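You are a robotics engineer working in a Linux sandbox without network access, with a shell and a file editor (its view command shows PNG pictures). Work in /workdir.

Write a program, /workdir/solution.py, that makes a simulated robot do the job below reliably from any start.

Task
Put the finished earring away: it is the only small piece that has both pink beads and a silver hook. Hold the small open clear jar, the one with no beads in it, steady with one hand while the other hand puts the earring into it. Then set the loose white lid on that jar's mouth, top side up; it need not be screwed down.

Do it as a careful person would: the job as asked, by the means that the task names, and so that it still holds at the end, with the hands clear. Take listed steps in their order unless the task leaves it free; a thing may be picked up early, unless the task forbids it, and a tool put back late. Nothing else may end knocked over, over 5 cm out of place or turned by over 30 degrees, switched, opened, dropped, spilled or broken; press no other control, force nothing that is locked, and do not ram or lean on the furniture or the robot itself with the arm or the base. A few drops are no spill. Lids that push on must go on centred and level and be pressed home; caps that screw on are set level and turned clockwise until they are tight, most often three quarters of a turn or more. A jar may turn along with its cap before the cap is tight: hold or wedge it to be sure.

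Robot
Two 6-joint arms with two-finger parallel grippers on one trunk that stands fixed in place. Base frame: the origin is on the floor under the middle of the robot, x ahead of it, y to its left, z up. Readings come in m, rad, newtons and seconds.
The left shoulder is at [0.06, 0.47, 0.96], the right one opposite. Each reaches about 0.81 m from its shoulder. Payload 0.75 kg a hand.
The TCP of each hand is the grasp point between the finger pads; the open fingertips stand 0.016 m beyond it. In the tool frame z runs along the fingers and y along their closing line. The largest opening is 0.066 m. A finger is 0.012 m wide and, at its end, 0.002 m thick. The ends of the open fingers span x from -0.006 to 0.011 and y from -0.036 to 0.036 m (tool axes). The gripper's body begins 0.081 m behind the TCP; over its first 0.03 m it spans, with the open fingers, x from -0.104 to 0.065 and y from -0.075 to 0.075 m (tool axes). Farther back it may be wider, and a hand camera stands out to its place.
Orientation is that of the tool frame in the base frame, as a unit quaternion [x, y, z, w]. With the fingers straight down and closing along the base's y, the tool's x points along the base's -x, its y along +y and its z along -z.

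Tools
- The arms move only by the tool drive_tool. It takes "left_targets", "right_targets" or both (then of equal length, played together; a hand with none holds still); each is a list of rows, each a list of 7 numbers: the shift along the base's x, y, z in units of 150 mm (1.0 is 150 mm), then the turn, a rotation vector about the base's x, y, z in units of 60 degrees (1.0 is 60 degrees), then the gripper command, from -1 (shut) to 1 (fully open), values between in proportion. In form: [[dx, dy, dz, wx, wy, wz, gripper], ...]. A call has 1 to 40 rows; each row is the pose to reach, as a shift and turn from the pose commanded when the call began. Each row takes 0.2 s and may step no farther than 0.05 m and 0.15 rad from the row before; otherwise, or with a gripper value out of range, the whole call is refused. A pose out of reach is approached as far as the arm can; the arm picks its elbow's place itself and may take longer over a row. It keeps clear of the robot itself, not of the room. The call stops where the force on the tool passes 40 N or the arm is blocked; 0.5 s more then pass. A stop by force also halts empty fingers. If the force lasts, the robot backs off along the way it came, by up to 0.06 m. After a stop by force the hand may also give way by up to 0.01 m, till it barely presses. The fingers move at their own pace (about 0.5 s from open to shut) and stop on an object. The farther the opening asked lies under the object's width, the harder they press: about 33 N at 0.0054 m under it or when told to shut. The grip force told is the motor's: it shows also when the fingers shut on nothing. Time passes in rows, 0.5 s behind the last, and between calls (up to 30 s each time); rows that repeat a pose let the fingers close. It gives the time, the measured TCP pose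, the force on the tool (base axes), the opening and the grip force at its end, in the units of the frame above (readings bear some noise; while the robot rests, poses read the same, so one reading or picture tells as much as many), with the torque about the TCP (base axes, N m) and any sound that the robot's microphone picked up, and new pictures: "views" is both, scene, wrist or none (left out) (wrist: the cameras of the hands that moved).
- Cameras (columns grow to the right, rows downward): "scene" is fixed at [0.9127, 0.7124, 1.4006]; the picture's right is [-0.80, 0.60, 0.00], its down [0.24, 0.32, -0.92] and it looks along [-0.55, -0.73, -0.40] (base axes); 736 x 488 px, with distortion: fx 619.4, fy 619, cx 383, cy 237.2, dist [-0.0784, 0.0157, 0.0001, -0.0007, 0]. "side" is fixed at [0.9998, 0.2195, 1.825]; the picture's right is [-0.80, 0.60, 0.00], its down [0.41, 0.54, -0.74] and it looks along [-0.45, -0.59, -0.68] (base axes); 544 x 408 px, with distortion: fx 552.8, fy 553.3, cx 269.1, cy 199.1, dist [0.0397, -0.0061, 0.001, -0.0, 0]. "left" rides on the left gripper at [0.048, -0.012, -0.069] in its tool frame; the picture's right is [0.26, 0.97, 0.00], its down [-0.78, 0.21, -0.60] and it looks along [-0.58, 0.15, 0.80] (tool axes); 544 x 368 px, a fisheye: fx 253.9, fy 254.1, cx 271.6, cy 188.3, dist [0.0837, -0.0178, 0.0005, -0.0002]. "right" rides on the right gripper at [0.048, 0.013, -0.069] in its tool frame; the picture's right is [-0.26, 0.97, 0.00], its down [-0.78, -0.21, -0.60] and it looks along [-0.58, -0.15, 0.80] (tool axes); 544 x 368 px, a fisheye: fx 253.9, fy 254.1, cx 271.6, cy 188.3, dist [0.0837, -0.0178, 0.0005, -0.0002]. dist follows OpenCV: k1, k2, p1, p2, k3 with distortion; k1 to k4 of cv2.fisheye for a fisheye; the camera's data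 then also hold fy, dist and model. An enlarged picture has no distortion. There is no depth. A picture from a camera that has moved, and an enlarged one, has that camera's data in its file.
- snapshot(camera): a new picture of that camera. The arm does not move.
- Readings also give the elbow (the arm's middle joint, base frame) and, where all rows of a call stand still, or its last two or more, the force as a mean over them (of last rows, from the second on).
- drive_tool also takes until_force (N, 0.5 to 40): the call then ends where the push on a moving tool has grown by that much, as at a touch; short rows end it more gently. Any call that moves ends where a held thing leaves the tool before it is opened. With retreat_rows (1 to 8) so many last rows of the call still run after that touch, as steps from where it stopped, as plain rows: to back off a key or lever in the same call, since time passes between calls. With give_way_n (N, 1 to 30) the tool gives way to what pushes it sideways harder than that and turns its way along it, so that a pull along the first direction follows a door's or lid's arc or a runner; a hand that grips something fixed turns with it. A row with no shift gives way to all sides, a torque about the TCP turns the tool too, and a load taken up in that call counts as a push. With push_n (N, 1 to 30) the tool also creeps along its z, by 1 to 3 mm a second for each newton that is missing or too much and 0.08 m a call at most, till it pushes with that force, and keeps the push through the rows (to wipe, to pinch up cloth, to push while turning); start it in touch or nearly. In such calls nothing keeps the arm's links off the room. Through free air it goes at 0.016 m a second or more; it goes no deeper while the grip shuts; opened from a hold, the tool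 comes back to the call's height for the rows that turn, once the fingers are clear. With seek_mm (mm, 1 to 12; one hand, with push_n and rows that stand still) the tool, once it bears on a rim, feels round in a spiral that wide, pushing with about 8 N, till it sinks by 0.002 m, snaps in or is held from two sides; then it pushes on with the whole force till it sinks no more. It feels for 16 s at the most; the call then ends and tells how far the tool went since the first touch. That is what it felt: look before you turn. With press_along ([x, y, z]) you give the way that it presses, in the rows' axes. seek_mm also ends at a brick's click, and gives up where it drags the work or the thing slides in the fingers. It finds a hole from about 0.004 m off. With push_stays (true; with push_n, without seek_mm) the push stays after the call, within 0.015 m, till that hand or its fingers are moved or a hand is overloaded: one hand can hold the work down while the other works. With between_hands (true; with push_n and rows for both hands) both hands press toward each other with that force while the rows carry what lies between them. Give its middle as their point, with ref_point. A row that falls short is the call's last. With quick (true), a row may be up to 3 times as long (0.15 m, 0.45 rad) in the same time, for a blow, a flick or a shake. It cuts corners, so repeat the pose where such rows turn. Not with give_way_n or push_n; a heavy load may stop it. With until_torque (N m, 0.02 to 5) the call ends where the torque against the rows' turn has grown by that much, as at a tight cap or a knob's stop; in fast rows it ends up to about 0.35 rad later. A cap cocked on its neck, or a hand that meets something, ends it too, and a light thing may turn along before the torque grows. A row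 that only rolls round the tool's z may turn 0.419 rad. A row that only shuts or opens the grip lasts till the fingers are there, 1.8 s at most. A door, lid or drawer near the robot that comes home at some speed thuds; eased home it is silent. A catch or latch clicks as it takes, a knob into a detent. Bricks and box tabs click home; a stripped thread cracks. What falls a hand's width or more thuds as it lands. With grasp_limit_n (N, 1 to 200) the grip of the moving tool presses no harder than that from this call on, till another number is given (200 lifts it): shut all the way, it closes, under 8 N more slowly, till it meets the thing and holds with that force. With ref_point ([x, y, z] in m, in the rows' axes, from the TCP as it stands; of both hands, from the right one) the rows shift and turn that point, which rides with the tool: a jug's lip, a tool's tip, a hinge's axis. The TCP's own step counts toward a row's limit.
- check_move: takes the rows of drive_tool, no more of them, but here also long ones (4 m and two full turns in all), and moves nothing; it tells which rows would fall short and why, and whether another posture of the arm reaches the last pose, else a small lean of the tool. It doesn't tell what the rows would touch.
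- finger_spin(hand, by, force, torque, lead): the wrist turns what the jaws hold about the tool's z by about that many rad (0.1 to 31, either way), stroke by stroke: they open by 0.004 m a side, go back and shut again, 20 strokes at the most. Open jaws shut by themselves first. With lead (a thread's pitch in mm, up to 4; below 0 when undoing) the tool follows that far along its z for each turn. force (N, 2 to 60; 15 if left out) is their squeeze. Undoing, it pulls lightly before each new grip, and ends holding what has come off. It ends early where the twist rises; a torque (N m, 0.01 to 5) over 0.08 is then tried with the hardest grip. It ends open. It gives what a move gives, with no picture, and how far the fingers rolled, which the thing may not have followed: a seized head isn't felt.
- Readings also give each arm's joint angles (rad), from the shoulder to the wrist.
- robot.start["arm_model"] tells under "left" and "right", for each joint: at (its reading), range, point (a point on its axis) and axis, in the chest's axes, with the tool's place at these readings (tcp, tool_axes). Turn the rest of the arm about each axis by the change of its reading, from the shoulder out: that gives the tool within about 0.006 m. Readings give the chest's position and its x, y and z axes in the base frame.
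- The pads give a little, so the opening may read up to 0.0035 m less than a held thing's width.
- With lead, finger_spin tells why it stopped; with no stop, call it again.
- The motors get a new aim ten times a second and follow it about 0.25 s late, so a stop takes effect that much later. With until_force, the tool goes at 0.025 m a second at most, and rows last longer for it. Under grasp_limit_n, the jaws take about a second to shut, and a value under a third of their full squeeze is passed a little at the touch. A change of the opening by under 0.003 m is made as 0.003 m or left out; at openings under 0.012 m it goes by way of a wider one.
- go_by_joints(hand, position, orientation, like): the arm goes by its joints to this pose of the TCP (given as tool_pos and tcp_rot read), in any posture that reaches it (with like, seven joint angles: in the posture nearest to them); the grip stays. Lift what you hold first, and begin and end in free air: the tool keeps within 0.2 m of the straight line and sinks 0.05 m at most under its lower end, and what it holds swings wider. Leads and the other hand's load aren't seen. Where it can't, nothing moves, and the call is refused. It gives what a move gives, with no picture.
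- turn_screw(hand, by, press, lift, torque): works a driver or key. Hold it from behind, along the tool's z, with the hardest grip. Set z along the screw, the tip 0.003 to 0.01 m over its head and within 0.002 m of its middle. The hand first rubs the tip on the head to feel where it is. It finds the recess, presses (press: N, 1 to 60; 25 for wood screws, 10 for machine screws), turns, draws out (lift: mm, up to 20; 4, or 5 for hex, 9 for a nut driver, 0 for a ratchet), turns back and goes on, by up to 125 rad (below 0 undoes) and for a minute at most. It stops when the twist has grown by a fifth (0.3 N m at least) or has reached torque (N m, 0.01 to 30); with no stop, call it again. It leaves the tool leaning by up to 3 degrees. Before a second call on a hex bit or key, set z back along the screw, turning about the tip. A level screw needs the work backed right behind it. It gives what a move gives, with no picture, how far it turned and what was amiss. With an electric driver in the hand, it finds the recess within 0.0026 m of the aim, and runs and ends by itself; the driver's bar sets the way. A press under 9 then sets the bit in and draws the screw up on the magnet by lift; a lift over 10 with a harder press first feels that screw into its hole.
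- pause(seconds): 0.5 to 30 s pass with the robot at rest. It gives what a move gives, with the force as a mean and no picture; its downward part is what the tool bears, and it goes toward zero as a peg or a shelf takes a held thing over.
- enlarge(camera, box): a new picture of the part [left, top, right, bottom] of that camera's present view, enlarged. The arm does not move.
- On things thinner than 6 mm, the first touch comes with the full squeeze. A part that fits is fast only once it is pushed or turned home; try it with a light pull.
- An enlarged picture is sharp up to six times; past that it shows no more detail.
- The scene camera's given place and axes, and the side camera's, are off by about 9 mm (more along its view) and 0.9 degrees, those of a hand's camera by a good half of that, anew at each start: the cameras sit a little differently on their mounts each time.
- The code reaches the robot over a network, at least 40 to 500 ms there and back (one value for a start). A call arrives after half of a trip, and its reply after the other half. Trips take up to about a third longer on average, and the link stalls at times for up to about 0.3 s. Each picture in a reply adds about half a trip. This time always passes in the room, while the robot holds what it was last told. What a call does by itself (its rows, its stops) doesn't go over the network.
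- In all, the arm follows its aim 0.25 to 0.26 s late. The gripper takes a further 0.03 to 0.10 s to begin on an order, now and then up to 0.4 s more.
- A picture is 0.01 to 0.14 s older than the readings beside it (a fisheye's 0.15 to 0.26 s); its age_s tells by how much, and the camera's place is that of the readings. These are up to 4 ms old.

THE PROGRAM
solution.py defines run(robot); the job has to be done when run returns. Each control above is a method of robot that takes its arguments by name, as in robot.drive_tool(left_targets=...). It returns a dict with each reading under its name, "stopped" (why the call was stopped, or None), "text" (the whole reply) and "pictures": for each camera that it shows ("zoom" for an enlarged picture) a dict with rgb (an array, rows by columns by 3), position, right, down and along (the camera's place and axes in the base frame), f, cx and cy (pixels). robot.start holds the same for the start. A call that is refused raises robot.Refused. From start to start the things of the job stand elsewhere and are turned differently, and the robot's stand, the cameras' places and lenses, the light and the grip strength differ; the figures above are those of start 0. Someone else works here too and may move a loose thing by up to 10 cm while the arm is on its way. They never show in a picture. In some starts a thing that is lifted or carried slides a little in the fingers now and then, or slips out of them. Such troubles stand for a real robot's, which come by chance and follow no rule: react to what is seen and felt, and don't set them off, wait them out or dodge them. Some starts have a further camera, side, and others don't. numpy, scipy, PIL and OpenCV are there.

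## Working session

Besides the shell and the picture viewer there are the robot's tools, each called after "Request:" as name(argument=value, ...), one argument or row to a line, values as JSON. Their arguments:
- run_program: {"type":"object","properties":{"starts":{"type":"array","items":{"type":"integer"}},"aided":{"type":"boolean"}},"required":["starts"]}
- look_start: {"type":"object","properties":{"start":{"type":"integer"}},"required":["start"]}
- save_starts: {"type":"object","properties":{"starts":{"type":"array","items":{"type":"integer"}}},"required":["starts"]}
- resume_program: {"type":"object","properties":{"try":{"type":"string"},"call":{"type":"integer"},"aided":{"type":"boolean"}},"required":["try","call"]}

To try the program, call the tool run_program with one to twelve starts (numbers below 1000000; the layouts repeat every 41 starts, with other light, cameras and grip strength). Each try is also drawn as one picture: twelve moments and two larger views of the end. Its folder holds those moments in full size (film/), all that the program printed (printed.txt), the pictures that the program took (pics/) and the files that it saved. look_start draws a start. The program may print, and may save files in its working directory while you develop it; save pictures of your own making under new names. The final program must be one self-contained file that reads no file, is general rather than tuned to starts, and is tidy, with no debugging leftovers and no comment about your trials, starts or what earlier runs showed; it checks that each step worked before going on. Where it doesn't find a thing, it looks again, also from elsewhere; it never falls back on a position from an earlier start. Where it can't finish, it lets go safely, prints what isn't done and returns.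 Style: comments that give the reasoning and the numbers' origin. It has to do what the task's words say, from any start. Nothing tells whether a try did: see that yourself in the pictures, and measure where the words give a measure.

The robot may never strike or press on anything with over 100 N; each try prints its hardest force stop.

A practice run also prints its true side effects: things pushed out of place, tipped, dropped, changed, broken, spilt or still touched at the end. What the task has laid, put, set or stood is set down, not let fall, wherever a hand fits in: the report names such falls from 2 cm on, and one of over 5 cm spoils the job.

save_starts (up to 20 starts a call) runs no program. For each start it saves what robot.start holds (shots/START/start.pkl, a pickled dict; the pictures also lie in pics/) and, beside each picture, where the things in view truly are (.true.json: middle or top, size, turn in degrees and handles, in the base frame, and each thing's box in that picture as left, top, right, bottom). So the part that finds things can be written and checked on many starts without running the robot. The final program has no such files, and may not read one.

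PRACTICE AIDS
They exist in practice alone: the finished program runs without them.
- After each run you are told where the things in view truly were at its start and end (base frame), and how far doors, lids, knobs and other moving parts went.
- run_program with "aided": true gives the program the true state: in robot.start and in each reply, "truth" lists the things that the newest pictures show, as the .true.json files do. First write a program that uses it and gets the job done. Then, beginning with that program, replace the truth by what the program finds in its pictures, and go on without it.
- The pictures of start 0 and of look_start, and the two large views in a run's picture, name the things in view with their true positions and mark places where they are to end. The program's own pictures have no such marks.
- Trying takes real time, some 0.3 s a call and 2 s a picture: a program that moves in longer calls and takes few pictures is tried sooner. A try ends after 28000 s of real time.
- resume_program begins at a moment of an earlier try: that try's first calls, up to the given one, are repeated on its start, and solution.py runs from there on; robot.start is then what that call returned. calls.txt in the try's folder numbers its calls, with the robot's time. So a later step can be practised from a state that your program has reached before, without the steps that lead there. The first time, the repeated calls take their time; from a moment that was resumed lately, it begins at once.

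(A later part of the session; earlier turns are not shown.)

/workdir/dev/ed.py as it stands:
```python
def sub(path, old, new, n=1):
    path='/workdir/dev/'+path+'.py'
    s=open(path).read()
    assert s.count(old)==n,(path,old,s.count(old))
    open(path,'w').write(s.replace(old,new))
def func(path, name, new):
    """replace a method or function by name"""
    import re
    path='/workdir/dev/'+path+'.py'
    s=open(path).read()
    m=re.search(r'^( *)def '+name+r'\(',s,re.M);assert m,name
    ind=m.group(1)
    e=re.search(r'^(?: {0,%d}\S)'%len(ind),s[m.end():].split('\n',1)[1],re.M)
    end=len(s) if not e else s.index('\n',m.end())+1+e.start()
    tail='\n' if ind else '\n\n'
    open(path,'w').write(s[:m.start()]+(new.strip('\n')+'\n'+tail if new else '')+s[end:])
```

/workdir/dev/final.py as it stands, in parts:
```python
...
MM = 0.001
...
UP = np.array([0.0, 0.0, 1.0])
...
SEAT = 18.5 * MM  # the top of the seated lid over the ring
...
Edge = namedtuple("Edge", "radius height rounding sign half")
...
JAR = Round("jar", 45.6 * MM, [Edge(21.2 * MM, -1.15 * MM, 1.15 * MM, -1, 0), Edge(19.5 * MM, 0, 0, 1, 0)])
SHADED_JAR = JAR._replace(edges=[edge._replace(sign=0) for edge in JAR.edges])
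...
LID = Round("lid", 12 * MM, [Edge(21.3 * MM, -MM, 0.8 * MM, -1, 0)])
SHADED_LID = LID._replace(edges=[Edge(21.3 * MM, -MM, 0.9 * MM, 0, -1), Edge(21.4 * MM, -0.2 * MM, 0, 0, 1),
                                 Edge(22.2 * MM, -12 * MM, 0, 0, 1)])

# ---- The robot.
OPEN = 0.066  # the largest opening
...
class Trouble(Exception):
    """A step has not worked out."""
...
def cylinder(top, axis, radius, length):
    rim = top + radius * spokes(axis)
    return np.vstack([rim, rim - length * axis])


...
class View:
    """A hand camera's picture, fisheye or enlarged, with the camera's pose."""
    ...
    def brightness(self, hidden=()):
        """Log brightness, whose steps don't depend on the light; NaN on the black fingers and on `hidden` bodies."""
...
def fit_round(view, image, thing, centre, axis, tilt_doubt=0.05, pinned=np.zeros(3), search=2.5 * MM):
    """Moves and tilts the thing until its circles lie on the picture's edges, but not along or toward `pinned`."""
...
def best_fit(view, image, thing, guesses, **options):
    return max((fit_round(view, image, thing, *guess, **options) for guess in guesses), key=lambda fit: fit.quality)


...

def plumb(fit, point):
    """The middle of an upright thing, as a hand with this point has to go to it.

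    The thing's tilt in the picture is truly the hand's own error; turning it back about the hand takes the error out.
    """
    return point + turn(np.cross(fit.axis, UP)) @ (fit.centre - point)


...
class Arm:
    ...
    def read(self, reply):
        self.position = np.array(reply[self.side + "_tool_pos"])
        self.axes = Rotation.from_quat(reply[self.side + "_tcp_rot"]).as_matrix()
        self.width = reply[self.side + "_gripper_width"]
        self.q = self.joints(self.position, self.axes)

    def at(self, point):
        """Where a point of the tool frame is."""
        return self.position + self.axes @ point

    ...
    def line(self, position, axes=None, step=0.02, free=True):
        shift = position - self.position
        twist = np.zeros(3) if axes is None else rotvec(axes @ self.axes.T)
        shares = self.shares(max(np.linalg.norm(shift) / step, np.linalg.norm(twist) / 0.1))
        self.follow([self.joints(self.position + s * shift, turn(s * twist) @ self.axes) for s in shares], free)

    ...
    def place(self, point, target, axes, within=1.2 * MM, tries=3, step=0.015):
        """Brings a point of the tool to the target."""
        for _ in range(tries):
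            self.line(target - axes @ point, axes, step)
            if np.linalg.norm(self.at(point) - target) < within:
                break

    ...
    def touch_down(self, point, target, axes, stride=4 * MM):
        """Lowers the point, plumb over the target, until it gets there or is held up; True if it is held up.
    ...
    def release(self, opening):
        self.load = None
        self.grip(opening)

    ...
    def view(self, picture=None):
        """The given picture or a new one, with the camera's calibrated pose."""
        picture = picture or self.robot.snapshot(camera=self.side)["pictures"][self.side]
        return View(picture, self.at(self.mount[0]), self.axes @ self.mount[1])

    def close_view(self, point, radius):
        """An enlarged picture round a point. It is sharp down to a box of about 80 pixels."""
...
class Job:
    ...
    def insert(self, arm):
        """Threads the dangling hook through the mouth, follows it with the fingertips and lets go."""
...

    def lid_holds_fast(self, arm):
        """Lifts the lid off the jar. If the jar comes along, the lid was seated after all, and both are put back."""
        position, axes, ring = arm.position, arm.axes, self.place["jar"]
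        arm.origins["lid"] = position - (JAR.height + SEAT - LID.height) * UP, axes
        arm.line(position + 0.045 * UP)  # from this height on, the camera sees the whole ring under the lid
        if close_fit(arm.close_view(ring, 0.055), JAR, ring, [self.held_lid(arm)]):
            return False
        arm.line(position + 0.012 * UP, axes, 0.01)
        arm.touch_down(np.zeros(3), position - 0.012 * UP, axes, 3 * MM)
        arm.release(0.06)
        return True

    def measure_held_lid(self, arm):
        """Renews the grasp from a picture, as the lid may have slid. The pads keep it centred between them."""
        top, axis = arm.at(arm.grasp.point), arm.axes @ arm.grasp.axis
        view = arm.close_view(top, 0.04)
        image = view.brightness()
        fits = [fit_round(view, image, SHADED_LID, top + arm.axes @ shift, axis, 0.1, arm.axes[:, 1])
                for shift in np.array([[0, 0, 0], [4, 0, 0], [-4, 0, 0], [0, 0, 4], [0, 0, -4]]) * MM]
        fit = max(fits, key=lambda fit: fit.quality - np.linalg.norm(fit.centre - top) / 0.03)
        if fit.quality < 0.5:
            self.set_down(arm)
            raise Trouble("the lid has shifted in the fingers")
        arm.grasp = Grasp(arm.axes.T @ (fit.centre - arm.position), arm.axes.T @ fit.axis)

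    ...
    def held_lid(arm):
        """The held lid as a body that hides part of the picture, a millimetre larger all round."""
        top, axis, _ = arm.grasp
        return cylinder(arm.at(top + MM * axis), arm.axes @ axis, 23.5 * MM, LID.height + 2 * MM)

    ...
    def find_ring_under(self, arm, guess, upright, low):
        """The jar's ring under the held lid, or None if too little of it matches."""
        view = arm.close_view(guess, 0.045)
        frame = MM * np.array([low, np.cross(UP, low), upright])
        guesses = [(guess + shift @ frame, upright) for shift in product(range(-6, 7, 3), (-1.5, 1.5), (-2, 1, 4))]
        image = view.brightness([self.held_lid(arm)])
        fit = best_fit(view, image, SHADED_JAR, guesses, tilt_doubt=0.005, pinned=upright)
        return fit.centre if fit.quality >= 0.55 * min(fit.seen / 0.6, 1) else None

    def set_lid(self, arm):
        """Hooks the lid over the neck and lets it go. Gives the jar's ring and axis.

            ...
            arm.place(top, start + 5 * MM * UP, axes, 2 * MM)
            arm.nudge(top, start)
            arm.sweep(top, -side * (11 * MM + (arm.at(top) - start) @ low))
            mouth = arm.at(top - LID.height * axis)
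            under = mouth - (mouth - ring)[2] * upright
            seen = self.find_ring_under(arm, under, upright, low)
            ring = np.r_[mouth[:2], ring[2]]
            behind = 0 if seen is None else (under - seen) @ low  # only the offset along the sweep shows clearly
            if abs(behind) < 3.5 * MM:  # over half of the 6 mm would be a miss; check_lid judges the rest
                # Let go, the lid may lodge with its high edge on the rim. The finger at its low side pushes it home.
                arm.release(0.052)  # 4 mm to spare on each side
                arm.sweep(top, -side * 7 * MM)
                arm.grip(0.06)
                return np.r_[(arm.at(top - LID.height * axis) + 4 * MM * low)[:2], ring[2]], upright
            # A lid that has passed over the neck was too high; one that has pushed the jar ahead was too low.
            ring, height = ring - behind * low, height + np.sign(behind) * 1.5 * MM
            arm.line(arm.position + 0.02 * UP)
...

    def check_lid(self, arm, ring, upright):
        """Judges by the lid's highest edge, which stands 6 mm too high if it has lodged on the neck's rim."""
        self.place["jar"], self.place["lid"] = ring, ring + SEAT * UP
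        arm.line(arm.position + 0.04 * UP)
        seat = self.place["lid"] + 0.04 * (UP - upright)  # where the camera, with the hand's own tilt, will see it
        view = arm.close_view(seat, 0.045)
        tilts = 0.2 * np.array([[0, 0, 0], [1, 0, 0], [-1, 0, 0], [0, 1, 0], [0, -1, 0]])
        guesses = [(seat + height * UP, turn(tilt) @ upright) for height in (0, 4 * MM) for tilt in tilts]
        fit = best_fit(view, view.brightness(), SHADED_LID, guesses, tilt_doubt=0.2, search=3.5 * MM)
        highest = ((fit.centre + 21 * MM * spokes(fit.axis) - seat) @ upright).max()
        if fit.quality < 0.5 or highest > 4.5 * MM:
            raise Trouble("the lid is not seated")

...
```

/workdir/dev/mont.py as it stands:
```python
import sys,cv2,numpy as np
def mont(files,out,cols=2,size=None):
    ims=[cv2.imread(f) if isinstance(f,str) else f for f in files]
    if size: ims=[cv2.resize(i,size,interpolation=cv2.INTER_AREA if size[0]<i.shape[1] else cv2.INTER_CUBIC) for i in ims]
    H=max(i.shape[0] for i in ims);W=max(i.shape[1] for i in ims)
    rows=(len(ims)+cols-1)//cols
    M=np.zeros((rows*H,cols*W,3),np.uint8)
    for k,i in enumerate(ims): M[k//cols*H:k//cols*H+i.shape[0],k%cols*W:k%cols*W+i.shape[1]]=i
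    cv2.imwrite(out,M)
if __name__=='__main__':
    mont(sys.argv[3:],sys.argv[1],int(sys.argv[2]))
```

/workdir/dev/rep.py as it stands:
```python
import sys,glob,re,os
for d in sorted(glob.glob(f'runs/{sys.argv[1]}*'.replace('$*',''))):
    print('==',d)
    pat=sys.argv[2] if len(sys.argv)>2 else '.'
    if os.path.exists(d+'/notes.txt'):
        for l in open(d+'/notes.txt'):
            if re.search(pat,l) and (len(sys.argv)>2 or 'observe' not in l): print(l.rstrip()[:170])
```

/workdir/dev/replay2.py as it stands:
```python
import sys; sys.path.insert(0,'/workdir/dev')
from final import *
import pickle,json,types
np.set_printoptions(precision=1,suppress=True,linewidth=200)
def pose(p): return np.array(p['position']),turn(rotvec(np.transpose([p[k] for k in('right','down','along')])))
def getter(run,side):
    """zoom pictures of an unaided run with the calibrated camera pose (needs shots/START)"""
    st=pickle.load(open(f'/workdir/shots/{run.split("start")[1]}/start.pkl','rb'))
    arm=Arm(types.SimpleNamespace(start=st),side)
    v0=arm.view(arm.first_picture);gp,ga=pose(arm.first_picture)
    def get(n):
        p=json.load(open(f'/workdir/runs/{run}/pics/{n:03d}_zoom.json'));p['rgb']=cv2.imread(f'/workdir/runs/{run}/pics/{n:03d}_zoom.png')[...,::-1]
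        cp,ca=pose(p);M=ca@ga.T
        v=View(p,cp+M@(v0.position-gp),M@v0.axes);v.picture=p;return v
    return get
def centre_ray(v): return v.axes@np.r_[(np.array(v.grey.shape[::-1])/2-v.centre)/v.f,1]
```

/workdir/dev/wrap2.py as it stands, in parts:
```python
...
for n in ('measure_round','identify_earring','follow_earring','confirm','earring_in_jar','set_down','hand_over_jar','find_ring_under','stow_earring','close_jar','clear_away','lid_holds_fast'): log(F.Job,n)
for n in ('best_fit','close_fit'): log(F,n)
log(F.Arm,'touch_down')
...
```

```bash
cd /workdir && cat > /tmp/ed3.py <<'E'
import sys; sys.path.insert(0,'/workdir/dev')
from ed import *
sub('final','''                                 Edge(22.2 * MM, -12 * MM, 0, 0, 1)])
''','''                                 Edge(22.2 * MM, -12 * MM, 0, 0, 1)])
CLOSED_JAR = LID._replace(edges=SHADED_LID.edges + [Edge(21.2 * MM, -SEAT - 1.15 * MM, 1.15 * MM, 0, 1)])
''')
sub('final','''def plumb(fit, point):''','''def looks_closed(view, seat, axis, tilt_doubt):
    """True if the lid and the ring under it match as one body, with that axis and within 15 mm beside that seat.

    A seated lid matches by two thirds or more; one that has lodged on the neck's rim, 12 degrees askew, by about half.
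    """
    image, ticks = view.brightness(), np.arange(-15, 16, 3) * MM
    for shift in sorted(product(ticks, ticks, [0]), key=np.linalg.norm):
        fit = fit_round(view, image, CLOSED_JAR, seat + shift, axis, tilt_doubt)
        if fit.quality > 0.58 and abs((fit.centre - seat) @ axis) < 4 * MM:
            return True
    return False


def plumb(fit, point):''')
func('final','lid_holds_fast','''
    def lid_holds_fast(self, arm):
        """Lifts the lid a little. If the jar comes along, the lid was seated after all, and both are put back."""
        position, axes, (top, axis, _) = arm.position, arm.axes, arm.grasp
        arm.origins["lid"] = position - (JAR.height + SEAT - LID.height) * UP, axes
        arm.line(position + 0.014 * UP, axes, 0.01)  # clears the neck, yet is no height for the jar to fall from
        if not looks_closed(arm.close_view(arm.at(top), 0.045), arm.at(top), arm.axes @ axis, tilt_doubt=0.03):
            return False
        arm.touch_down(np.zeros(3), position - 0.012 * UP, axes, 3 * MM)
        arm.release(0.06)
        return True
''')
func('final','check_lid','''
    def check_lid(self, arm, ring, upright):
        """Draws the hand up, and looks whether the lid is square to the jar's axis as that was seen before."""
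        self.place["jar"], self.place["lid"] = ring, ring + SEAT * UP
        arm.line(arm.position + 0.04 * UP)
        seat = self.place["lid"] + 0.04 * (UP - upright)  # where the camera, with the hand's own tilt, will see it
        if not looks_closed(arm.close_view(seat, 0.045), seat, upright, tilt_doubt=0.002):
            raise Trouble("the lid is not seated")
''')
sub('wrap2',"for n in ('best_fit','close_fit')","for n in ('best_fit','close_fit','looks_closed')")
E
python /tmp/ed3.py; awk 'length>120' dev/final.py; grep -n "best_fit\|search" dev/final.py | cut -c1-170
cat > /tmp/c8.py <<'E'
import sys,glob,time; sys.path.insert(0,'/workdir/dev')
from replay2 import *
for f in sorted(glob.glob('/workdir/runs/04[4-9]*/rec.pkl')+glob.glob('/workdir/runs/05*/rec.pkl')):
    R=pickle.load(open(f,'rb'))
    for r in R:
        if 'lid_holds_fast' not in r['stack']: continue
        v=View(r['picture'],r['position'],r['axes']);P,A=r['tool'];top,axis,_=r['extra']['grasp'];t=r['truth']
        seat,ax=P+A@top,A@axis;im=v.brightness();ticks=np.arange(-6,7,3)*MM
        fits=[fit_round(v,im,CLOSED_JAR,seat+s,ax,0.03) for s in product(ticks,ticks,[0])]
        b=max(fits,key=lambda f:f.quality)
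        print(f.split('/')[-2],(t['jar lid']-t['spare bead jar'])*1000,'q %.2f seen %.2f'%(b.quality,b.seen),(b.centre-seat)*1000,'%.1f'%np.degrees(np.arccos(b.axis@ax)))
E
python /tmp/c8.py
```

```text
85:    """A search of the whole bench was fruitless."""
370:def fit_round(view, image, thing, centre, axis, tilt_doubt=0.05, pinned=np.zeros(3), search=2.5 * MM):
390:    for reach in np.geomspace(search, 0.8 * MM, 4):
401:def best_fit(view, image, thing, guesses, **options):
1196:        self.place["earring"] = np.r_[ring[:2], BENCH + BEAD]  # if it has missed the jar, the search begins here
1373:        fit = best_fit(view, image, SHADED_JAR, guesses, tilt_doubt=0.005, pinned=upright)
1436:        """Fingers that have closed further have lost their load. The search for it begins under them."""
1460:        """True if the step works within six tries; a fruitless search of the whole bench counts for three."""
051_start0 [ 0.  0. 29.] q 0.55 seen 0.84 [-0.2  0.2 -0.3] 1.4
051_start131 [ 0.  0. 30.] q 0.85 seen 0.86 [ 0.1  0.3 -0.8] 0.8
051_start3 [ 0.  0. 29.] q 0.80 seen 0.85 [ 0.3  0.8 -0.8] 1.3
052_start124 [-5.  1. 77.] q 0.69 seen 0.85 [ 1.8  3.3 -0.7] 1.4
```

```bash
cd /workdir && cat > /tmp/c8.py <<'E'
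import sys,glob,time; sys.path.insert(0,'/workdir/dev')
from replay2 import *
for f in sorted(glob.glob('/workdir/runs/05[12]*/rec.pkl')):
    R=pickle.load(open(f,'rb'))
    for r in R:
        if 'lid_holds_fast' not in r['stack']: continue
        v=View(r['picture'],r['position'],r['axes']);P,A=r['tool'];top,axis,_=r['extra']['grasp'];t=r['truth']
        seat,ax=P+A@top,A@axis
        im=v.brightness([cylinder(seat+MM*ax,ax,23.5*MM,LID.height+2*MM)]);ticks=np.arange(-3,4,3)*MM
        fits=[fit_round(v,im,SHADED_JAR,seat-SEAT*ax+s,ax,0.005,ax) for s in product(ticks,ticks,[0])]
        b=max(fits,key=lambda f:f.quality)
        print(f.split('/')[-2],(t['jar lid']-t['spare bead jar'])*1000,'q %.2f seen %.2f'%(b.quality,b.seen),(b.centre-seat)*1000,'%.1f'%np.degrees(np.arccos(b.axis@ax)))
E
python /tmp/c8.py; grep -h "find_ring_under" runs/0{4[4-9],5}*/notes.txt | grep -c None;  grep -h "find_ring_under" runs/0{4[4-9],5}*/notes.txt | wc -l
```

```text
051_start0 [ 0.  0. 29.] q 0.35 seen 0.36 [ -2.9   2.  -18.6] 0.0
051_start131 [ 0.  0. 30.] q 0.37 seen 0.36 [ -2.9  -2.7 -18.4] 0.0
051_start3 [ 0.  0. 29.] q 0.33 seen 0.39 [ -2.7  -2.9 -18.7] 0.0
052_start124 [-5.  1. 77.] q 0.26 seen 0.36 [  0.7  -2.1 -18. ] 0.0
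6
92
```

```bash
cd /workdir && cat > /tmp/ed4.py <<'E'
import sys,re; sys.path.insert(0,'/workdir/dev')
from ed import *
old=open('/workdir/dev/final_v3.py').read()
func('final','lid_holds_fast',old[old.index('    def lid_holds_fast'):old.index('    def measure_held_lid')])
sub('final','def looks_closed(view, seat, axis, tilt_doubt):','def looks_closed(view, seat, axis):')
sub('final','seat + shift, axis, tilt_doubt)','seat + shift, axis, tilt_doubt=0.002)')
sub('final','seat, upright, tilt_doubt=0.002):','seat, upright):')
sub('final',', pinned=np.zeros(3), search=2.5 * MM):',', pinned=np.zeros(3)):')
sub('final','np.geomspace(search, 0.8 * MM, 4)','np.geomspace(2.5 * MM, 0.8 * MM, 4)')
func('final','best_fit','')
sub('final','''        frame = MM * np.array([low, np.cross(UP, low), upright])
        guesses = [(guess + shift @ frame, upright) for shift in product(range(-6, 7, 3), (-1.5, 1.5), (-2, 1, 4))]
        image = view.brightness([self.held_lid(arm)])
        fit = best_fit(view, image, SHADED_JAR, guesses, tilt_doubt=0.005, pinned=upright)
''','''        image = view.brightness([self.held_lid(arm)])
        frame = MM * np.array([low, np.cross(UP, low), upright])
        fits = [fit_round(view, image, SHADED_JAR, guess + shift @ frame, upright, tilt_doubt=0.005, pinned=upright)
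                for shift in product(range(-6, 7, 3), (-1.5, 1.5), (-2, 1, 4))]
        fit = max(fits, key=lambda fit: fit.quality)
''')
sub('wrap2',"('best_fit','close_fit','looks_closed')","('close_fit','looks_closed')")
E
python /tmp/ed4.py; awk 'length>120' dev/final.py; diff dev/final_v3.py dev/final.py
cat > /tmp/c9.py <<'E'
import sys,glob,time; sys.path.insert(0,'/workdir/dev')
from replay2 import *
D=sum((pickle.load(open(f'/workdir/dev/checks{k}.pkl','rb')) for k in('0','','2')),[])
n=0
for d in D:
    t=time.process_time()
    r=looks_closed(View(d['picture'],d['position'],d['axes']),d['seat'],d['upright'])
    ok=abs(d['d'][2]-29)<.5 and np.hypot(*d['d'][:2])<1.2
    if r!=ok or not ok: print(d['name'],ok,r,round(time.process_time()-t,1))
    n+=r==ok
print(n,len(D))
E
python /tmp/c9.py; echo shortonly > dev/mode; cp dev/wrap2.py solution.py
```

```text
54a55
> CLOSED_JAR = LID._replace(edges=SHADED_LID.edges + [Edge(21.2 * MM, -SEAT - 1.15 * MM, 1.15 * MM, 0, 1)])
369c370
< def fit_round(view, image, thing, centre, axis, tilt_doubt=0.05, pinned=np.zeros(3), search=2.5 * MM):
---
> def fit_round(view, image, thing, centre, axis, tilt_doubt=0.05, pinned=np.zeros(3)):
389c390
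<     for reach in np.geomspace(search, 0.8 * MM, 4):
---
>     for reach in np.geomspace(2.5 * MM, 0.8 * MM, 4):
400,403d400
< def best_fit(view, image, thing, guesses, **options):
<     return max((fit_round(view, image, thing, *guess, **options) for guess in guesses), key=lambda fit: fit.quality)
< 
< 
421a419,431
> def looks_closed(view, seat, axis):
>     """True if the lid and the ring under it match as one body, with that axis and within 15 mm beside that seat.
> 
>     A seated lid matches by two thirds or more; one that has lodged on the neck's rim, 12 degrees askew, by about half.
>     """
>     image, ticks = view.brightness(), np.arange(-15, 16, 3) * MM
>     for shift in sorted(product(ticks, ticks, [0]), key=np.linalg.norm):
>         fit = fit_round(view, image, CLOSED_JAR, seat + shift, axis, tilt_doubt=0.002)
>         if fit.quality > 0.58 and abs((fit.centre - seat) @ axis) < 4 * MM:
>             return True
>     return False
> 
> 
1357,1358d1366
<         frame = MM * np.array([low, np.cross(UP, low), upright])
<         guesses = [(guess + shift @ frame, upright) for shift in product(range(-6, 7, 3), (-1.5, 1.5), (-2, 1, 4))]
1360c1368,1371
<         fit = best_fit(view, image, SHADED_JAR, guesses, tilt_doubt=0.005, pinned=upright)
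---
>         frame = MM * np.array([low, np.cross(UP, low), upright])
>         fits = [fit_round(view, image, SHADED_JAR, guess + shift @ frame, upright, tilt_doubt=0.005, pinned=upright)
>                 for shift in product(range(-6, 7, 3), (-1.5, 1.5), (-2, 1, 4))]
>         fit = max(fits, key=lambda fit: fit.quality)
1401c1412
<         """Judges by the lid's highest edge, which stands 6 mm too high if it has lodged on the neck's rim."""
---
>         """Draws the hand up, and looks whether the lid is square to the jar's axis as that was seen before."""
1405,1410c1416
<         view = arm.close_view(seat, 0.045)
<         tilts = 0.2 * np.array([[0, 0, 0], [1, 0, 0], [-1, 0, 0], [0, 1, 0], [0, -1, 0]])
<         guesses = [(seat + height * UP, turn(tilt) @ upright) for height in (0, 4 * MM) for tilt in tilts]
<         fit = best_fit(view, view.brightness(), SHADED_LID, guesses, tilt_doubt=0.2, search=3.5 * MM)
<         highest = ((fit.centre + 21 * MM * spokes(fit.axis) - seat) @ upright).max()
<         if fit.quality < 0.5 or highest > 4.5 * MM:
---
>         if not looks_closed(arm.close_view(seat, 0.045), seat, upright):
037_start1 True False 13.6
043_start35 False False 13.3
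052_start124 False False 13.7
052_start17 False False 12.4
052_start22 False False 8.6
78 79
```

Request:
run_program(
  starts=[124,17,294,296,131,3],
  aided=true,
)

```text
start 124: the program ran to its end; ended at 198 s after 86 calls; force stops 0; side effects: none; picture: runs/061_start124/film.png
truly, at the start (base frame, m): spare bead jar middle [0.401, -0.109, 0.789], turned -35.0 degrees; jar lid middle [0.48, 0.12, 0.766], turned -90.0 degrees; bead drop middle [0.488, -0.202, 0.763], turned to -60.6 degrees (shut -125.0, open 125.0); round-nose pliers handle middle [0.582, -0.105, 0.766], turned to -0.0 degrees (shut 0.0, open 15.0)
truly, at the end (base frame, m): spare bead jar middle [0.389, -0.104, 0.789], turned -30.0 degrees; jar lid middle [0.389, -0.104, 0.818], turned -42.0 degrees; bead drop middle [0.488, -0.202, 0.763], turned to -60.6 degrees (shut -125.0, open 125.0); sorting dish middle [0.63, 0.33, 0.772], turned -90.0 degrees; sponge middle [0.63, -0.53, 0.776]; brass bangle middle [0.67, -0.42, 0.762], turned -90.0 degrees; sorting dish middle [0.65, -0.25, 0.772], turned -90.0 degrees
truly, parts that move: bead drop turns from -125 (shut) to 125 (open) degrees: -60.6 at the start, -60.6 to -60.6 on the way, -60.6 at the end; round-nose pliers handle turns from 0 (shut) to 15 (open) degrees: -0 at the start, -0 to -0 on the way, -0 at the end; flat-nose pliers handle turns from 0 (shut) to 24 (open) degrees: -0 at the start, -0 to -0 on the way, -0 at the end; kitchen scale tare button slides from 0 (shut) to 2 (open) mm: -0 at the start, -0 to -0 on the way, -0 at the end
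close_jar: the lid is not seated

start 17: the program ran to its end; ended at 178 s after 76 calls; force stops 0; side effects: none; picture: runs/061_start17/film.png
truly, at the start (base frame, m): spare bead jar middle [0.385, 0.086, 0.789], turned -138.0 degrees; bead earring middle [0.436, -0.196, 0.761], turned 120.0 degrees; jar lid middle [0.43, 0.17, 0.766], turned -90.0 degrees; bead drop middle [0.449, -0.186, 0.763], turned to -60.6 degrees (shut -125.0, open 125.0); round-nose pliers handle middle [0.532, -0.055, 0.766], turned to -0.0 degrees (shut 0.0, open 15.0); round-nose pliers middle [0.557, -0.052, 0.766], turned -90.0 degrees; sorting dish middle [0.6, -0.2, 0.772], turned -90.0 degrees; sorting dish middle [0.58, 0.38, 0.772], turned -90.0 degrees; ear hook middle [0.637, 0.191, 0.761], turned -1.0 degrees; bead link middle [0.622, 0.113, 0.763], turned 66.0 degrees; steel bangle middle [0.65, -0.285, 0.762], turned -90.0 degrees
truly, at the end (base frame, m): spare bead jar middle [0.392, 0.082, 0.789], turned -139.0 degrees; bead earring middle [0.436, -0.196, 0.761], turned 120.0 degrees; jar lid middle [0.392, 0.082, 0.818], turned -77.0 degrees; bead drop middle [0.449, -0.186, 0.763], turned to -60.6 degrees (shut -125.0, open 125.0); sorting dish middle [0.58, 0.38, 0.772], turned -90.0 degrees; sponge middle [0.58, -0.48, 0.776]; head pin middle [0.568, 0.264, 0.761], turned 160.0 degrees; head pin middle [0.572, 0.264, 0.761], turned 164.0 degrees; head pin middle [0.576, 0.263, 0.761], turned 169.0 degrees; head pin middle [0.581, 0.263, 0.761], turned 174.0 degrees; head pin middle [0.585, 0.266, 0.761], turned 178.0 degrees; head pin middle [0.589, 0.263, 0.761], turned -178.0 degrees; head pin middle [0.593, 0.264, 0.761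], turned -174.0 degrees; brass bangle middle [0.62, -0.37, 0.762], turned -90.0 degrees; head pin middle [0.597, 0.263, 0.761], turned -169.0 degrees; head pin middle [0.601, 0.265, 0.761], turned -165.0 degrees
truly, parts that move: bead drop turns from -125 (shut) to 125 (open) degrees: -60.6 at the start, -60.6 to -60.6 on the way, -60.6 at the end; round-nose pliers handle turns from 0 (shut) to 15 (open) degrees: -0 at the start, -0 to -0 on the way, -0 at the end; flat-nose pliers handle turns from 0 (shut) to 24 (open) degrees: -0 at the start, -0 to -0 on the way, -0 at the end; hook eye turns from 0 (shut) to 70 (open) degrees: -0 at the start, -0 to -0 on the way, -0 at the end
close_jar: the lid is not seated

start 294: the program ran to its end; ended at 175 s after 76 calls; force stops 0; side effects: none; picture: runs/061_start294/film.png
truly, at the start (base frame, m): spare bead jar middle [0.342, 0.024, 0.789], turned 150.0 degrees; bead earring middle [0.281, -0.094, 0.761], turned 158.0 degrees; jar lid middle [0.38, 0.17, 0.766], turned -90.0 degrees; bead drop middle [0.284, -0.079, 0.763], turned to -60.6 degrees (shut -125.0, open 125.0); round-nose pliers handle middle [0.482, -0.055, 0.766], turned to -0.0 degrees (shut 0.0, open 15.0); round-nose pliers middle [0.507, -0.051, 0.766], turned -90.0 degrees; ear hook middle [0.555, 0.126, 0.761], turned -29.0 degrees; sorting dish middle [0.55, -0.2, 0.772], turned -90.0 degrees; bead link middle [0.572, 0.113, 0.763], turned 66.0 degrees; ear hook middle [0.571, 0.1, 0.761], turned -5.0 degrees; ear hook middle [0.57, 0.095, 0.761], turned -92.0 degrees; ear hook middle [0.571, 0.07, 0.761], turned 9.0 degrees; ear hook middle [0.57, 0.069, 0.761], turned -166.0 degrees
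truly, at the end (base frame, m): spare bead jar middle [0.336, 0.028, 0.789], turned 151.0 degrees; bead earring middle [0.281, -0.094, 0.761], turned 158.0 degrees; jar lid middle [0.336, 0.028, 0.818], turned -61.0 degrees; sorting dish middle [0.53, 0.38, 0.772], turned -90.0 degrees; sponge middle [0.53, -0.48, 0.776]; brass bangle middle [0.57, -0.37, 0.762], turned -90.0 degrees; ear hook middle [0.542, 0.205, 0.761], turned -35.0 degrees; spacer bead middle [0.503, 0.172, 0.762], turned -4.0 degrees; sorting dish middle [0.61, 0.47, 0.772], turned -90.0 degrees; water jug middle [0.58, -0.625, 0.832], turned -70.0 degrees; spacer bead middle [0.517, 0.175, 0.762], turned -5.0 degrees; spacer bead middle [0.504, 0.163, 0.762], turned 156.0 degrees; sorting dish middle [0.55, -0.2, 0.772], turned -90.0 degrees; steel bangle middle [0.6, -0.285, 0.762], turned -90.0 degrees; spacer bead middle [0.501, 0.153, 0.762], turned -39.0 degrees; kinked eye pin middle [0.579, 0.238, 0.76], turned -10.0 degrees
truly, parts that move: bead drop turns from -125 (shut) to 125 (open) degrees: -60.6 at the start, -60.6 to -60.6 on the way, -60.6 at the end; round-nose pliers handle turns from 0 (shut) to 15 (open) degrees: -0 at the start, -0 to -0 on the way, -0 at the end; flat-nose pliers handle turns from 0 (shut) to 24 (open) degrees: -0 at the start, -0 to -0 on the way, -0 at the end
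close_jar: the lid is not seated

start 296: the program ran to its end; ended at 459 s after 156 calls; force stops 0; side effects: none; picture: runs/061_start296/film.png
truly, at the start (base frame, m): spare bead jar middle [0.358, 0.065, 0.789], turned 154.0 degrees; bead earring middle [0.272, -0.096, 0.761], turned 47.0 degrees; jar lid middle [0.38, 0.17, 0.766], turned -90.0 degrees; bead drop middle [0.286, -0.105, 0.763], turned to -60.6 degrees (shut -125.0, open 125.0); round-nose pliers handle middle [0.482, -0.055, 0.766], turned to -0.0 degrees (shut 0.0, open 15.0); round-nose pliers middle [0.507, -0.051, 0.766], turned -90.0 degrees; sorting dish middle [0.55, -0.2, 0.772], turned -90.0 degrees; sorting dish middle [0.53, 0.38, 0.772], turned -90.0 degrees; steel bangle middle [0.6, -0.285, 0.762], turned -90.0 degrees; bead link middle [0.628, 0.159, 0.763], turned 145.0 degrees; heart charm middle [0.7, -0.122, 0.77], turned 20.0 degrees; bead link middle [0.644, 0.154, 0.763], turned 134.0 degrees; flat-nose pliers handle middle [0.684, 0.025, 0.764], turned to -0.0 degrees (shut 0.0, open 24.0); flat-nose pliers middle [0.689, -0.014, 0.765], turned -90.0 degrees; heart charm middle [0.71, -0.041, 0.77], turned -172.0 degrees; brass bangle middle [0.57, -0.37, 0.762], turned -90.0 degrees
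truly, at the end (base frame, m): spare bead jar middle [0.353, 0.068, 0.789], turned 156.0 degrees; bead earring middle [0.272, -0.096, 0.761], turned 47.0 degrees; jar lid middle [0.425, 0.091, 0.766], turned -92.0 degrees; sorting dish middle [0.53, 0.38, 0.772], turned -90.0 degrees; sponge middle [0.53, -0.48, 0.776]; brass bangle middle [0.57, -0.37, 0.762], turned -90.0 degrees; sorting dish middle [0.61, 0.47, 0.772], turned -90.0 degrees; sorting dish middle [0.55, -0.2, 0.772], turned -90.0 degrees; bead drop middle [0.286, -0.105, 0.763], turned to -60.6 degrees (shut -125.0, open 125.0); steel bangle middle [0.6, -0.285, 0.762], turned -90.0 degrees; water jug middle [0.58, -0.625, 0.832], turned -70.0 degrees; kitchen scale middle [0.56, 0.67, 0.769], turned -90.0 degrees
truly, parts that move: bead drop turns from -125 (shut) to 125 (open) degrees: -60.6 at the start, -60.6 to -60.6 on the way, -60.6 at the end; round-nose pliers handle turns from 0 (shut) to 15 (open) degrees: -0 at the start, -0 to -0 on the way, -0 at the end; flat-nose pliers handle turns from 0 (shut) to 24 (open) degrees: -0 at the start, -0 to -0 on the way, -0 at the end; cleaner lid turns from 0 (shut) to 100 (open) degrees: -0 at the start, -0 to -0 on the way, -0 at the end; cleaner start key slides from 0 (shut) to 2 (open) mm: -0 at the start, -0 to -0 on the way, -0 at the end; cleaner time key slides from 0 (shut) to 2 (open) mm: -0 at the start, -0 to -0 on the way, -0 at the end; kitchen scale tare button slides from 0 (shut) to 2 (open) mm: -0 at the start, -0 to -0 on the way, -0 at the end; resin lamp key slides from 0 (shut) to 2 (open) mm: -0 at the start, -0 to -0 on the way, -0 at the end
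close_jar: the lid is not seated
close_jar: the lid is not where it was
close_jar: the lid is not where it was
close_jar: the lid is not in the fingers
close_jar: the lid was not found
Not done: the earring is in the jar, but the lid is not seated on it.

start 131: the program ran to its end; ended at 170 s after 76 calls; force stops 0; side effects: none; picture: runs/061_start131/film.png
truly, at the start (base frame, m): spare bead jar middle [0.319, -0.076, 0.789], turned -57.0 degrees; jar lid middle [0.43, 0.07, 0.766], turned -90.0 degrees; bead drop middle [0.496, -0.107, 0.763], turned to -60.6 degrees (shut -125.0, open 125.0); round-nose pliers handle middle [0.532, -0.155, 0.766], turned to -0.0 degrees (shut 0.0, open 15.0); round-nose pliers middle [0.557, -0.152, 0.766], turned -90.0 degrees; head pin middle [0.568, 0.164, 0.761], turned 160.0 degrees; ear hook middle [0.593, 0.105, 0.761], turned -35.0 degrees; head pin middle [0.572, 0.164, 0.761], turned 164.0 degrees; sorting dish middle [0.6, -0.3, 0.772], turned -90.0 degrees; ear hook middle [0.605, 0.026, 0.761], turned -29.0 degrees
truly, at the end (base frame, m): spare bead jar middle [0.324, -0.081, 0.789], turned -57.0 degrees; jar lid middle [0.324, -0.081, 0.818], turned -102.0 degrees; sorting dish middle [0.58, 0.28, 0.772], turned -90.0 degrees; sorting dish middle [0.6, -0.3, 0.772], turned -90.0 degrees; sponge middle [0.58, -0.58, 0.776]; brass bangle middle [0.62, -0.47, 0.762], turned -90.0 degrees; round-nose pliers handle middle [0.532, -0.155, 0.766], turned to -0.0 degrees (shut 0.0, open 15.0); steel bangle middle [0.65, -0.385, 0.762], turned -90.0 degrees; round-nose pliers middle [0.557, -0.152, 0.766], turned -90.0 degrees; bead drop middle [0.496, -0.107, 0.763], turned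 to -60.6 degrees (shut -125.0, open 125.0); head pin middle [0.568, 0.164, 0.761], turned 160.0 degrees; head pin middle [0.572, 0.164, 0.761], turned 164.0 degrees
truly, parts that move: bead drop turns from -125 (shut) to 125 (open) degrees: -60.6 at the start, -60.6 to -60.6 on the way, -60.6 at the end; round-nose pliers handle turns from 0 (shut) to 15 (open) degrees: -0 at the start, -0 to -0 on the way, -0 at the end
close_jar: the lid is not seated

start 3: the program ran to its end; ended at 137 s after 52 calls; force stops 0; side effects: none; picture: runs/061_start3/film.png
truly, at the start (base frame, m): spare bead jar middle [0.442, -0.079, 0.789], turned 125.0 degrees; bead earring middle [0.407, -0.15, 0.761], turned 1.0 degrees; jar lid middle [0.38, 0.12, 0.766], turned -90.0 degrees; bead drop middle [0.41, -0.166, 0.763], turned to -60.6 degrees (shut -125.0, open 125.0); ear hook middle [0.542, 0.155, 0.761], turned -35.0 degrees; ear hook middle [0.555, 0.076, 0.761], turned -29.0 degrees; sorting dish middle [0.55, -0.25, 0.772], turned -90.0 degrees; bead link middle [0.572, 0.063, 0.763], turned 66.0 degrees; ear hook middle [0.57, 0.045, 0.761], turned -92.0 degrees; round-nose pliers handle middle [0.482, -0.105, 0.766], turned to -0.0 degrees (shut 0.0, open 15.0); ear hook middle [0.571, 0.02, 0.761], turned 9.0 degrees; ear hook middle [0.57, 0.019, 0.761], turned -166.0 degrees; round-nose pliers middle [0.507, -0.101, 0.766], turned -90.0 degrees; ear hook middle [0.587, 0.141, 0.761], turned -1.0 degrees; steel bangle middle [0.6, -0.335, 0.762], turned -90.0 degrees; bead link middle [0.631, 0.096, 0.763], turned 101.0 degrees
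truly, at the end (base frame, m): spare bead jar middle [0.44, -0.077, 0.789], turned 125.0 degrees; bead earring middle [0.407, -0.15, 0.761], turned 1.0 degrees; jar lid middle [0.44, -0.077, 0.818], turned -100.0 degrees; sorting dish middle [0.53, 0.33, 0.772], turned -90.0 degrees; sponge middle [0.53, -0.53, 0.776]; brass bangle middle [0.57, -0.42, 0.762], turned -90.0 degrees; bead drop middle [0.41, -0.166, 0.763], turned to -60.6 degrees (shut -125.0, open 125.0); sorting dish middle [0.55, -0.25, 0.772], turned -90.0 degrees; sorting dish middle [0.61, 0.42, 0.772], turned -90.0 degrees; steel bangle middle [0.6, -0.335, 0.762], turned -90.0 degrees; head pin middle [0.547, 0.213, 0.761], turned -169.0 degrees; head pin middle [0.551, 0.215, 0.761], turned -165.0 degrees; head pin middle [0.555, 0.216, 0.761], turned -161.0 degrees; ear hook middle [0.542, 0.155, 0.761], turned -35.0 degrees; kitchen scale middle [0.56, 0.62, 0.769], turned -90.0 degrees; faceted bead middle [0.627, 0.261, 0.762], turned -83.0 degrees
truly, parts that move: bead drop turns from -125 (shut) to 125 (open) degrees: -60.6 at the start, -60.6 to -60.6 on the way, -60.6 at the end; round-nose pliers handle turns from 0 (shut) to 15 (open) degrees: -0 at the start, -0 to -0 on the way, -0 at the end; flat-nose pliers handle turns from 0 (shut) to 24 (open) degrees: -0 at the start, -0 to -0 on the way, -0 at the end
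```

```bash
cd /workdir && python dev/rep.py 060 '!!|looks_closed|true lid|holds_fast' | cut -c1-130
```

```text
(no output)
```

```bash
cd /workdir && ls runs | tail -8; python dev/rep.py 061 '!!|looks_closed|before push|holds_fast' | cut -c1-110; sed -n '/not seated/,$p' runs/061_start296/notes.txt | cut -c1-170 | head -40
```

```text
059_start300
059_start301
061_start124
061_start131
061_start17
061_start294
061_start296
061_start3
== runs/061_start124
   before push true lid-jar (rad,tan,z) [-1.8 -3.5 32. ] jar [ 401. -109.  789.] dist 0.007
 looks_closed <check_lid -> False
!! retreat the lid is not seated
 close_fit <lid_holds_fast jar -> ([ 401.2 -116.8  802.5] [ 20.   35.  999.2] 0.898 1.0)
 lid_holds_fast <close_jar right -> False
   before push true lid-jar (rad,tan,z) [ 0.  0. 29.] jar [ 392. -107.  789.] dist 0.007
 looks_closed <check_lid -> True
== runs/061_start131
   before push true lid-jar (rad,tan,z) [ 0.2  2.2 32. ] jar [319. -76. 789.] dist -0.007
 looks_closed <check_lid -> False
!! retreat the lid is not seated
 close_fit <lid_holds_fast jar -> ([318.2 -73.9 808.5] [ 30.8  -1.7 999.5] 0.963 0.6)
 lid_holds_fast <close_jar right -> False
   before push true lid-jar (rad,tan,z) [ 0.  0. 29.] jar [322. -80. 789.] dist -0.007
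 looks_closed <check_lid -> True
== runs/061_start17
   before push true lid-jar (rad,tan,z) [ 1.1 -2.  32. ] jar [385.  86. 789.] dist 0.007
 looks_closed <check_lid -> False
!! retreat the lid is not seated
 close_fit <lid_holds_fast jar -> ([383.1  88.  808.5] [-20.2  -5.4 999.8] 0.903 1.0)
 lid_holds_fast <close_jar right -> False
   before push true lid-jar (rad,tan,z) [ 0.  0. 29.] jar [391.  83. 789.] dist -0.007
 looks_closed <check_lid -> True
== runs/061_start294
   before push true lid-jar (rad,tan,z) [ 2.2 -6.7 31. ] jar [342.  24. 789.] dist 0.007
 looks_closed <check_lid -> False
!! retreat the lid is not seated
 close_fit <lid_holds_fast jar -> ([337.7  33.5 812.6] [-26.8 -28.1 999.2] 0.917 0.961)
 lid_holds_fast <close_jar right -> False
   before push true lid-jar (rad,tan,z) [ 0.  0. 29.] jar [340.  26. 789.] dist 0.007
 looks_closed <check_lid -> True
== runs/061_start296
   before push true lid-jar (rad,tan,z) [ 3.1  6.6 31. ] jar [358.  65. 789.] dist -0.007
 looks_closed <check_lid -> False
!! retreat the lid is not seated
!! retreat the lid is not where it was
!! retreat the lid is not where it was
!! retreat the lid is not in the fingers
!! retreat the lid was not found
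== runs/061_start3
   before push true lid-jar (rad,tan,z) [ 0.  0. 29.] jar [440. -77. 789.] dist -0.007
 looks_closed <check_lid -> True
 x close_jar Trouble('the lid is not seated')
!! retreat the lid is not seated
 close_fit <measure_round lid -> ([367.6  66.  827.3] [165.1  96.4 981.6] 0.844 1.0)
 measure_round <confirm left lid -> ([367.6  66.  827.3] [165.1  96.4 981.6] 0.844 1.0)
 confirm <find lid -> ([367.6  66.  827.3] [165.1  96.4 981.6] 0.844 1.0)
 close_fit <measure_round lid -> None
 x measure_round Trouble('the lid is not where it was')
 x close_jar Trouble('the lid is not where it was')
!! retreat the lid is not where it was
 close_fit <measure_round lid -> ([367.4  65.4 826.3] [155.8  91.  983.6] 0.822 1.0)
 measure_round <confirm left lid -> ([367.4  65.4 826.3] [155.8  91.  983.6] 0.822 1.0)
 confirm <find lid -> ([367.4  65.4 826.3] [155.8  91.  983.6] 0.822 1.0)
 close_fit <measure_round lid -> None
 x measure_round Trouble('the lid is not where it was')
 x close_jar Trouble('the lid is not where it was')
!! retreat the lid is not where it was
 close_fit <measure_round lid -> ([368.1  65.6 826.8] [153.9  87.7 984.2] 0.844 1.0)
 measure_round <confirm left lid -> ([368.1  65.6 826.8] [153.9  87.7 984.2] 0.844 1.0)
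 confirm <find lid -> ([368.1  65.6 826.8] [153.9  87.7 984.2] 0.844 1.0)
 close_fit <measure_round lid -> ([362.1  56.4 821.6] [273.8  11.9 961.7] 0.678 1.0)
 measure_round <pick_lid right lid -> ([362.1  56.4 821.6] [273.8  11.9 961.7] 0.678 1.0)
 close_fit <measure_round lid -> ([360.   54.1 818.7] [315.5  21.1 948.7] 0.659 1.0)
 measure_round <pick_lid right lid -> ([360.   54.1 818.7] [315.5  21.1 948.7] 0.659 1.0)
take right lid 0.061 ([0.7 0.  8.1] [-516.6  -64.9 -853.8] None)
 x close_jar Trouble('the lid is not in the fingers')
!! retreat the lid is not in the fingers
 close_fit <measure_round lid -> None
 x measure_round Trouble('the lid is not where it was')
 close_fit <measure_round lid -> None
 x measure_round Trouble('the lid is not where it was')
 x confirm Trouble('the lid is not where it was')
 close_fit <measure_round lid -> None
 x measure_round Trouble('the lid is not where it was')
 x confirm Trouble('the lid is not where it was')
 close_fit <measure_round lid -> None
 x measure_round Trouble('the lid is not where it was')
 x confirm Trouble('the lid is not where it was')
 close_fit <measure_round lid -> None
 x measure_round Trouble('the lid is not where it was')
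 x confirm Trouble('the lid is not where it was')
```

```bash
cd /workdir && grep -n "pick_lid" runs/061_start296/drive.txt | tail -9 | cut -c1-200; cat > /tmp/v.py <<'E'
import sys; sys.path.insert(0,'/workdir/dev')
from replay2 import *
from mont import mont
R=pickle.load(open('/workdir/runs/061_start296/rec.pkl','rb'))
i0=[i for i,r in enumerate(R) if 'check_lid' in r['stack']][0]
ims=[]
for i in list(range(i0,i0+12)):
    r=R[i];t=r['truth']
    print(i,r['side'],r['stack'][:3],t['jar lid']*1000,t['spare bead jar']*1000)
    im=cv2.resize(np.ascontiguousarray(r['picture']['rgb'][...,::-1]),(260,260),interpolation=cv2.INTER_AREA);cv2.putText(im,str(i),(5,20),0,.6,(0,0,255),2);ims.append(im)
mont(ims,'/tmp/m3.png',6)
E
python /tmp/v.py
```

```text
38:146.1 l line/pick_lid/close_jar [363.5  69.7 901.7] aim [ 2 -3  5] q [-0.97  1.04  1.53  0.2   0.66 -0.4 ] F [2.6, -2.8, 1.3] [-0.1, -0.9, 1.0] w 0.0615 
43:165.8 r swing/travel/pick_lid/close_jar [364.   63.8 885.9] aim [0 2 8] q [ 0.96  0.63  0.89  0.36  0.94 -0.78] F [5.2, 7.8, -1.0] [-0.6, 0.7, -0.3] w 0.0619 
44:167.6 r line/pick_lid/close_jar [366.2  62.9 894.6] aim [ 2  2 12] q [ 0.96  0.65  0.91  0.37  0.92 -0.79] F [0.7, 1.4, -2.6] [-0.1, 0.5, -0.3] w 0.0619 
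45:171.7 r line/place/pick_lid/close_jar [365.9  51.6 861.9] aim [2 4 9] q [ 0.88  0.53  0.81  0.58  1.11 -0.82] F [-3.8, -5.9, -0.5] [0.1, 0.0, 0.1] w 0.0619 
46:173.3 r line/place/pick_lid/close_jar [366.7  53.6 863.7] aim [2 3 9] q [ 0.88  0.53  0.8   0.58  1.1  -0.84] F [-5.7, -6.6, -3.0] [1.1, -0.5, 0.1] w 0.0619 
47:177.8 r line/place/pick_lid/close_jar [364.2  51.4 832.9] aim [2 3 7] q [ 0.88  0.49  0.85  0.61  1.04 -0.89] F [-11.2, -12.8, -2.9] [0.7, 0.3, 0.7] w 0.0619 
48:179.5 r nudge/pick_lid/close_jar [365.2  50.7 825. ] aim [1 3 8] q [ 0.88  0.5   0.88  0.62  1.   -0.92] F [12.8, 14.0, -0.9] [-0.2, 0.4, 0.7] w 0.0619 
49:183.2 r grip/take/take/pick_lid/close_jar [364.4  50.5 825.8] aim [2 3 8] q [ 0.88  0.5   0.89  0.62  1.   -0.93] F [-1.6, -0.9, -1.4] [0.3, 0.5, -0.3] w 0.0 
50:185.1 r grip/take/take/pick_lid/close_jar [363.4  49.8 826.1] aim [3 4 7] q [ 0.88  0.5   0.89  0.63  1.   -0.93] F [0.1, -1.1, -1.4] [0.0, 0.6, 0.1] w 0.0609 
16 left ['close_view', 'check_lid', 'check_lid'] [365.  67. 820.] [358.  65. 789.]
17 left ['close_view', 'measure_round', 'confirm'] [365.  67. 820.] [358.  65. 789.]
18 right ['close_view', 'measure_round', 'pick_lid'] [365.  67. 820.] [358.  65. 789.]
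19 left ['close_view', 'measure_round', 'confirm'] [365.  67. 820.] [358.  65. 789.]
20 left ['close_view', 'measure_round', 'pick_lid'] [365.  67. 820.] [358.  65. 789.]
21 left ['close_view', 'measure_round', 'confirm'] [365.  67. 820.] [358.  65. 789.]
22 right ['close_view', 'measure_round', 'pick_lid'] [365.  67. 820.] [358.  65. 789.]
23 right ['close_view', 'measure_round', 'pick_lid'] [365.  67. 820.] [358.  65. 789.]
24 left ['close_view', 'measure_round', 'confirm'] [425.  91. 766.] [353.  68. 789.]
25 left ['spot', 'confirm', 'find'] [425.  91. 766.] [353.  68. 789.]
26 left ['spot', 'confirm', 'find'] [425.  91. 766.] [353.  68. 789.]
27 left ['close_view', 'measure_round', 'confirm'] [425.  91. 766.] [353.  68. 789.]
```

View /tmp/m3.png

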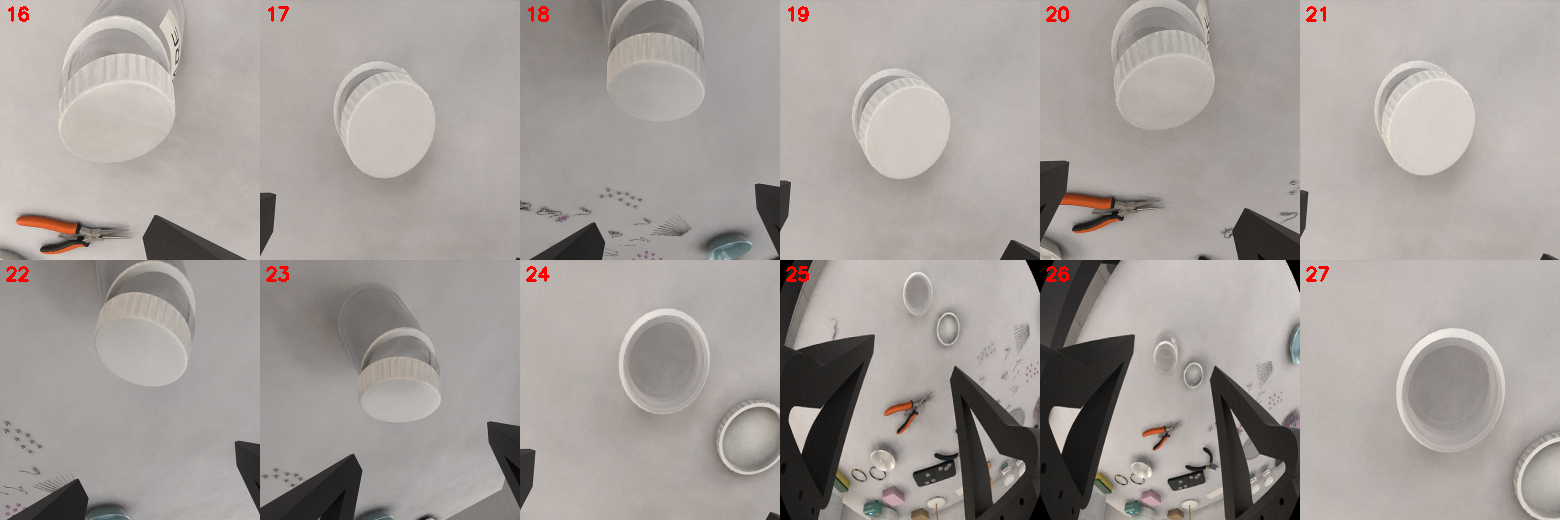

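```bash
cd /workdir && echo full > dev/mode && cp dev/final.py dev/final_v4.py && cp dev/final.py solution.py
```

```text
(no output)
```

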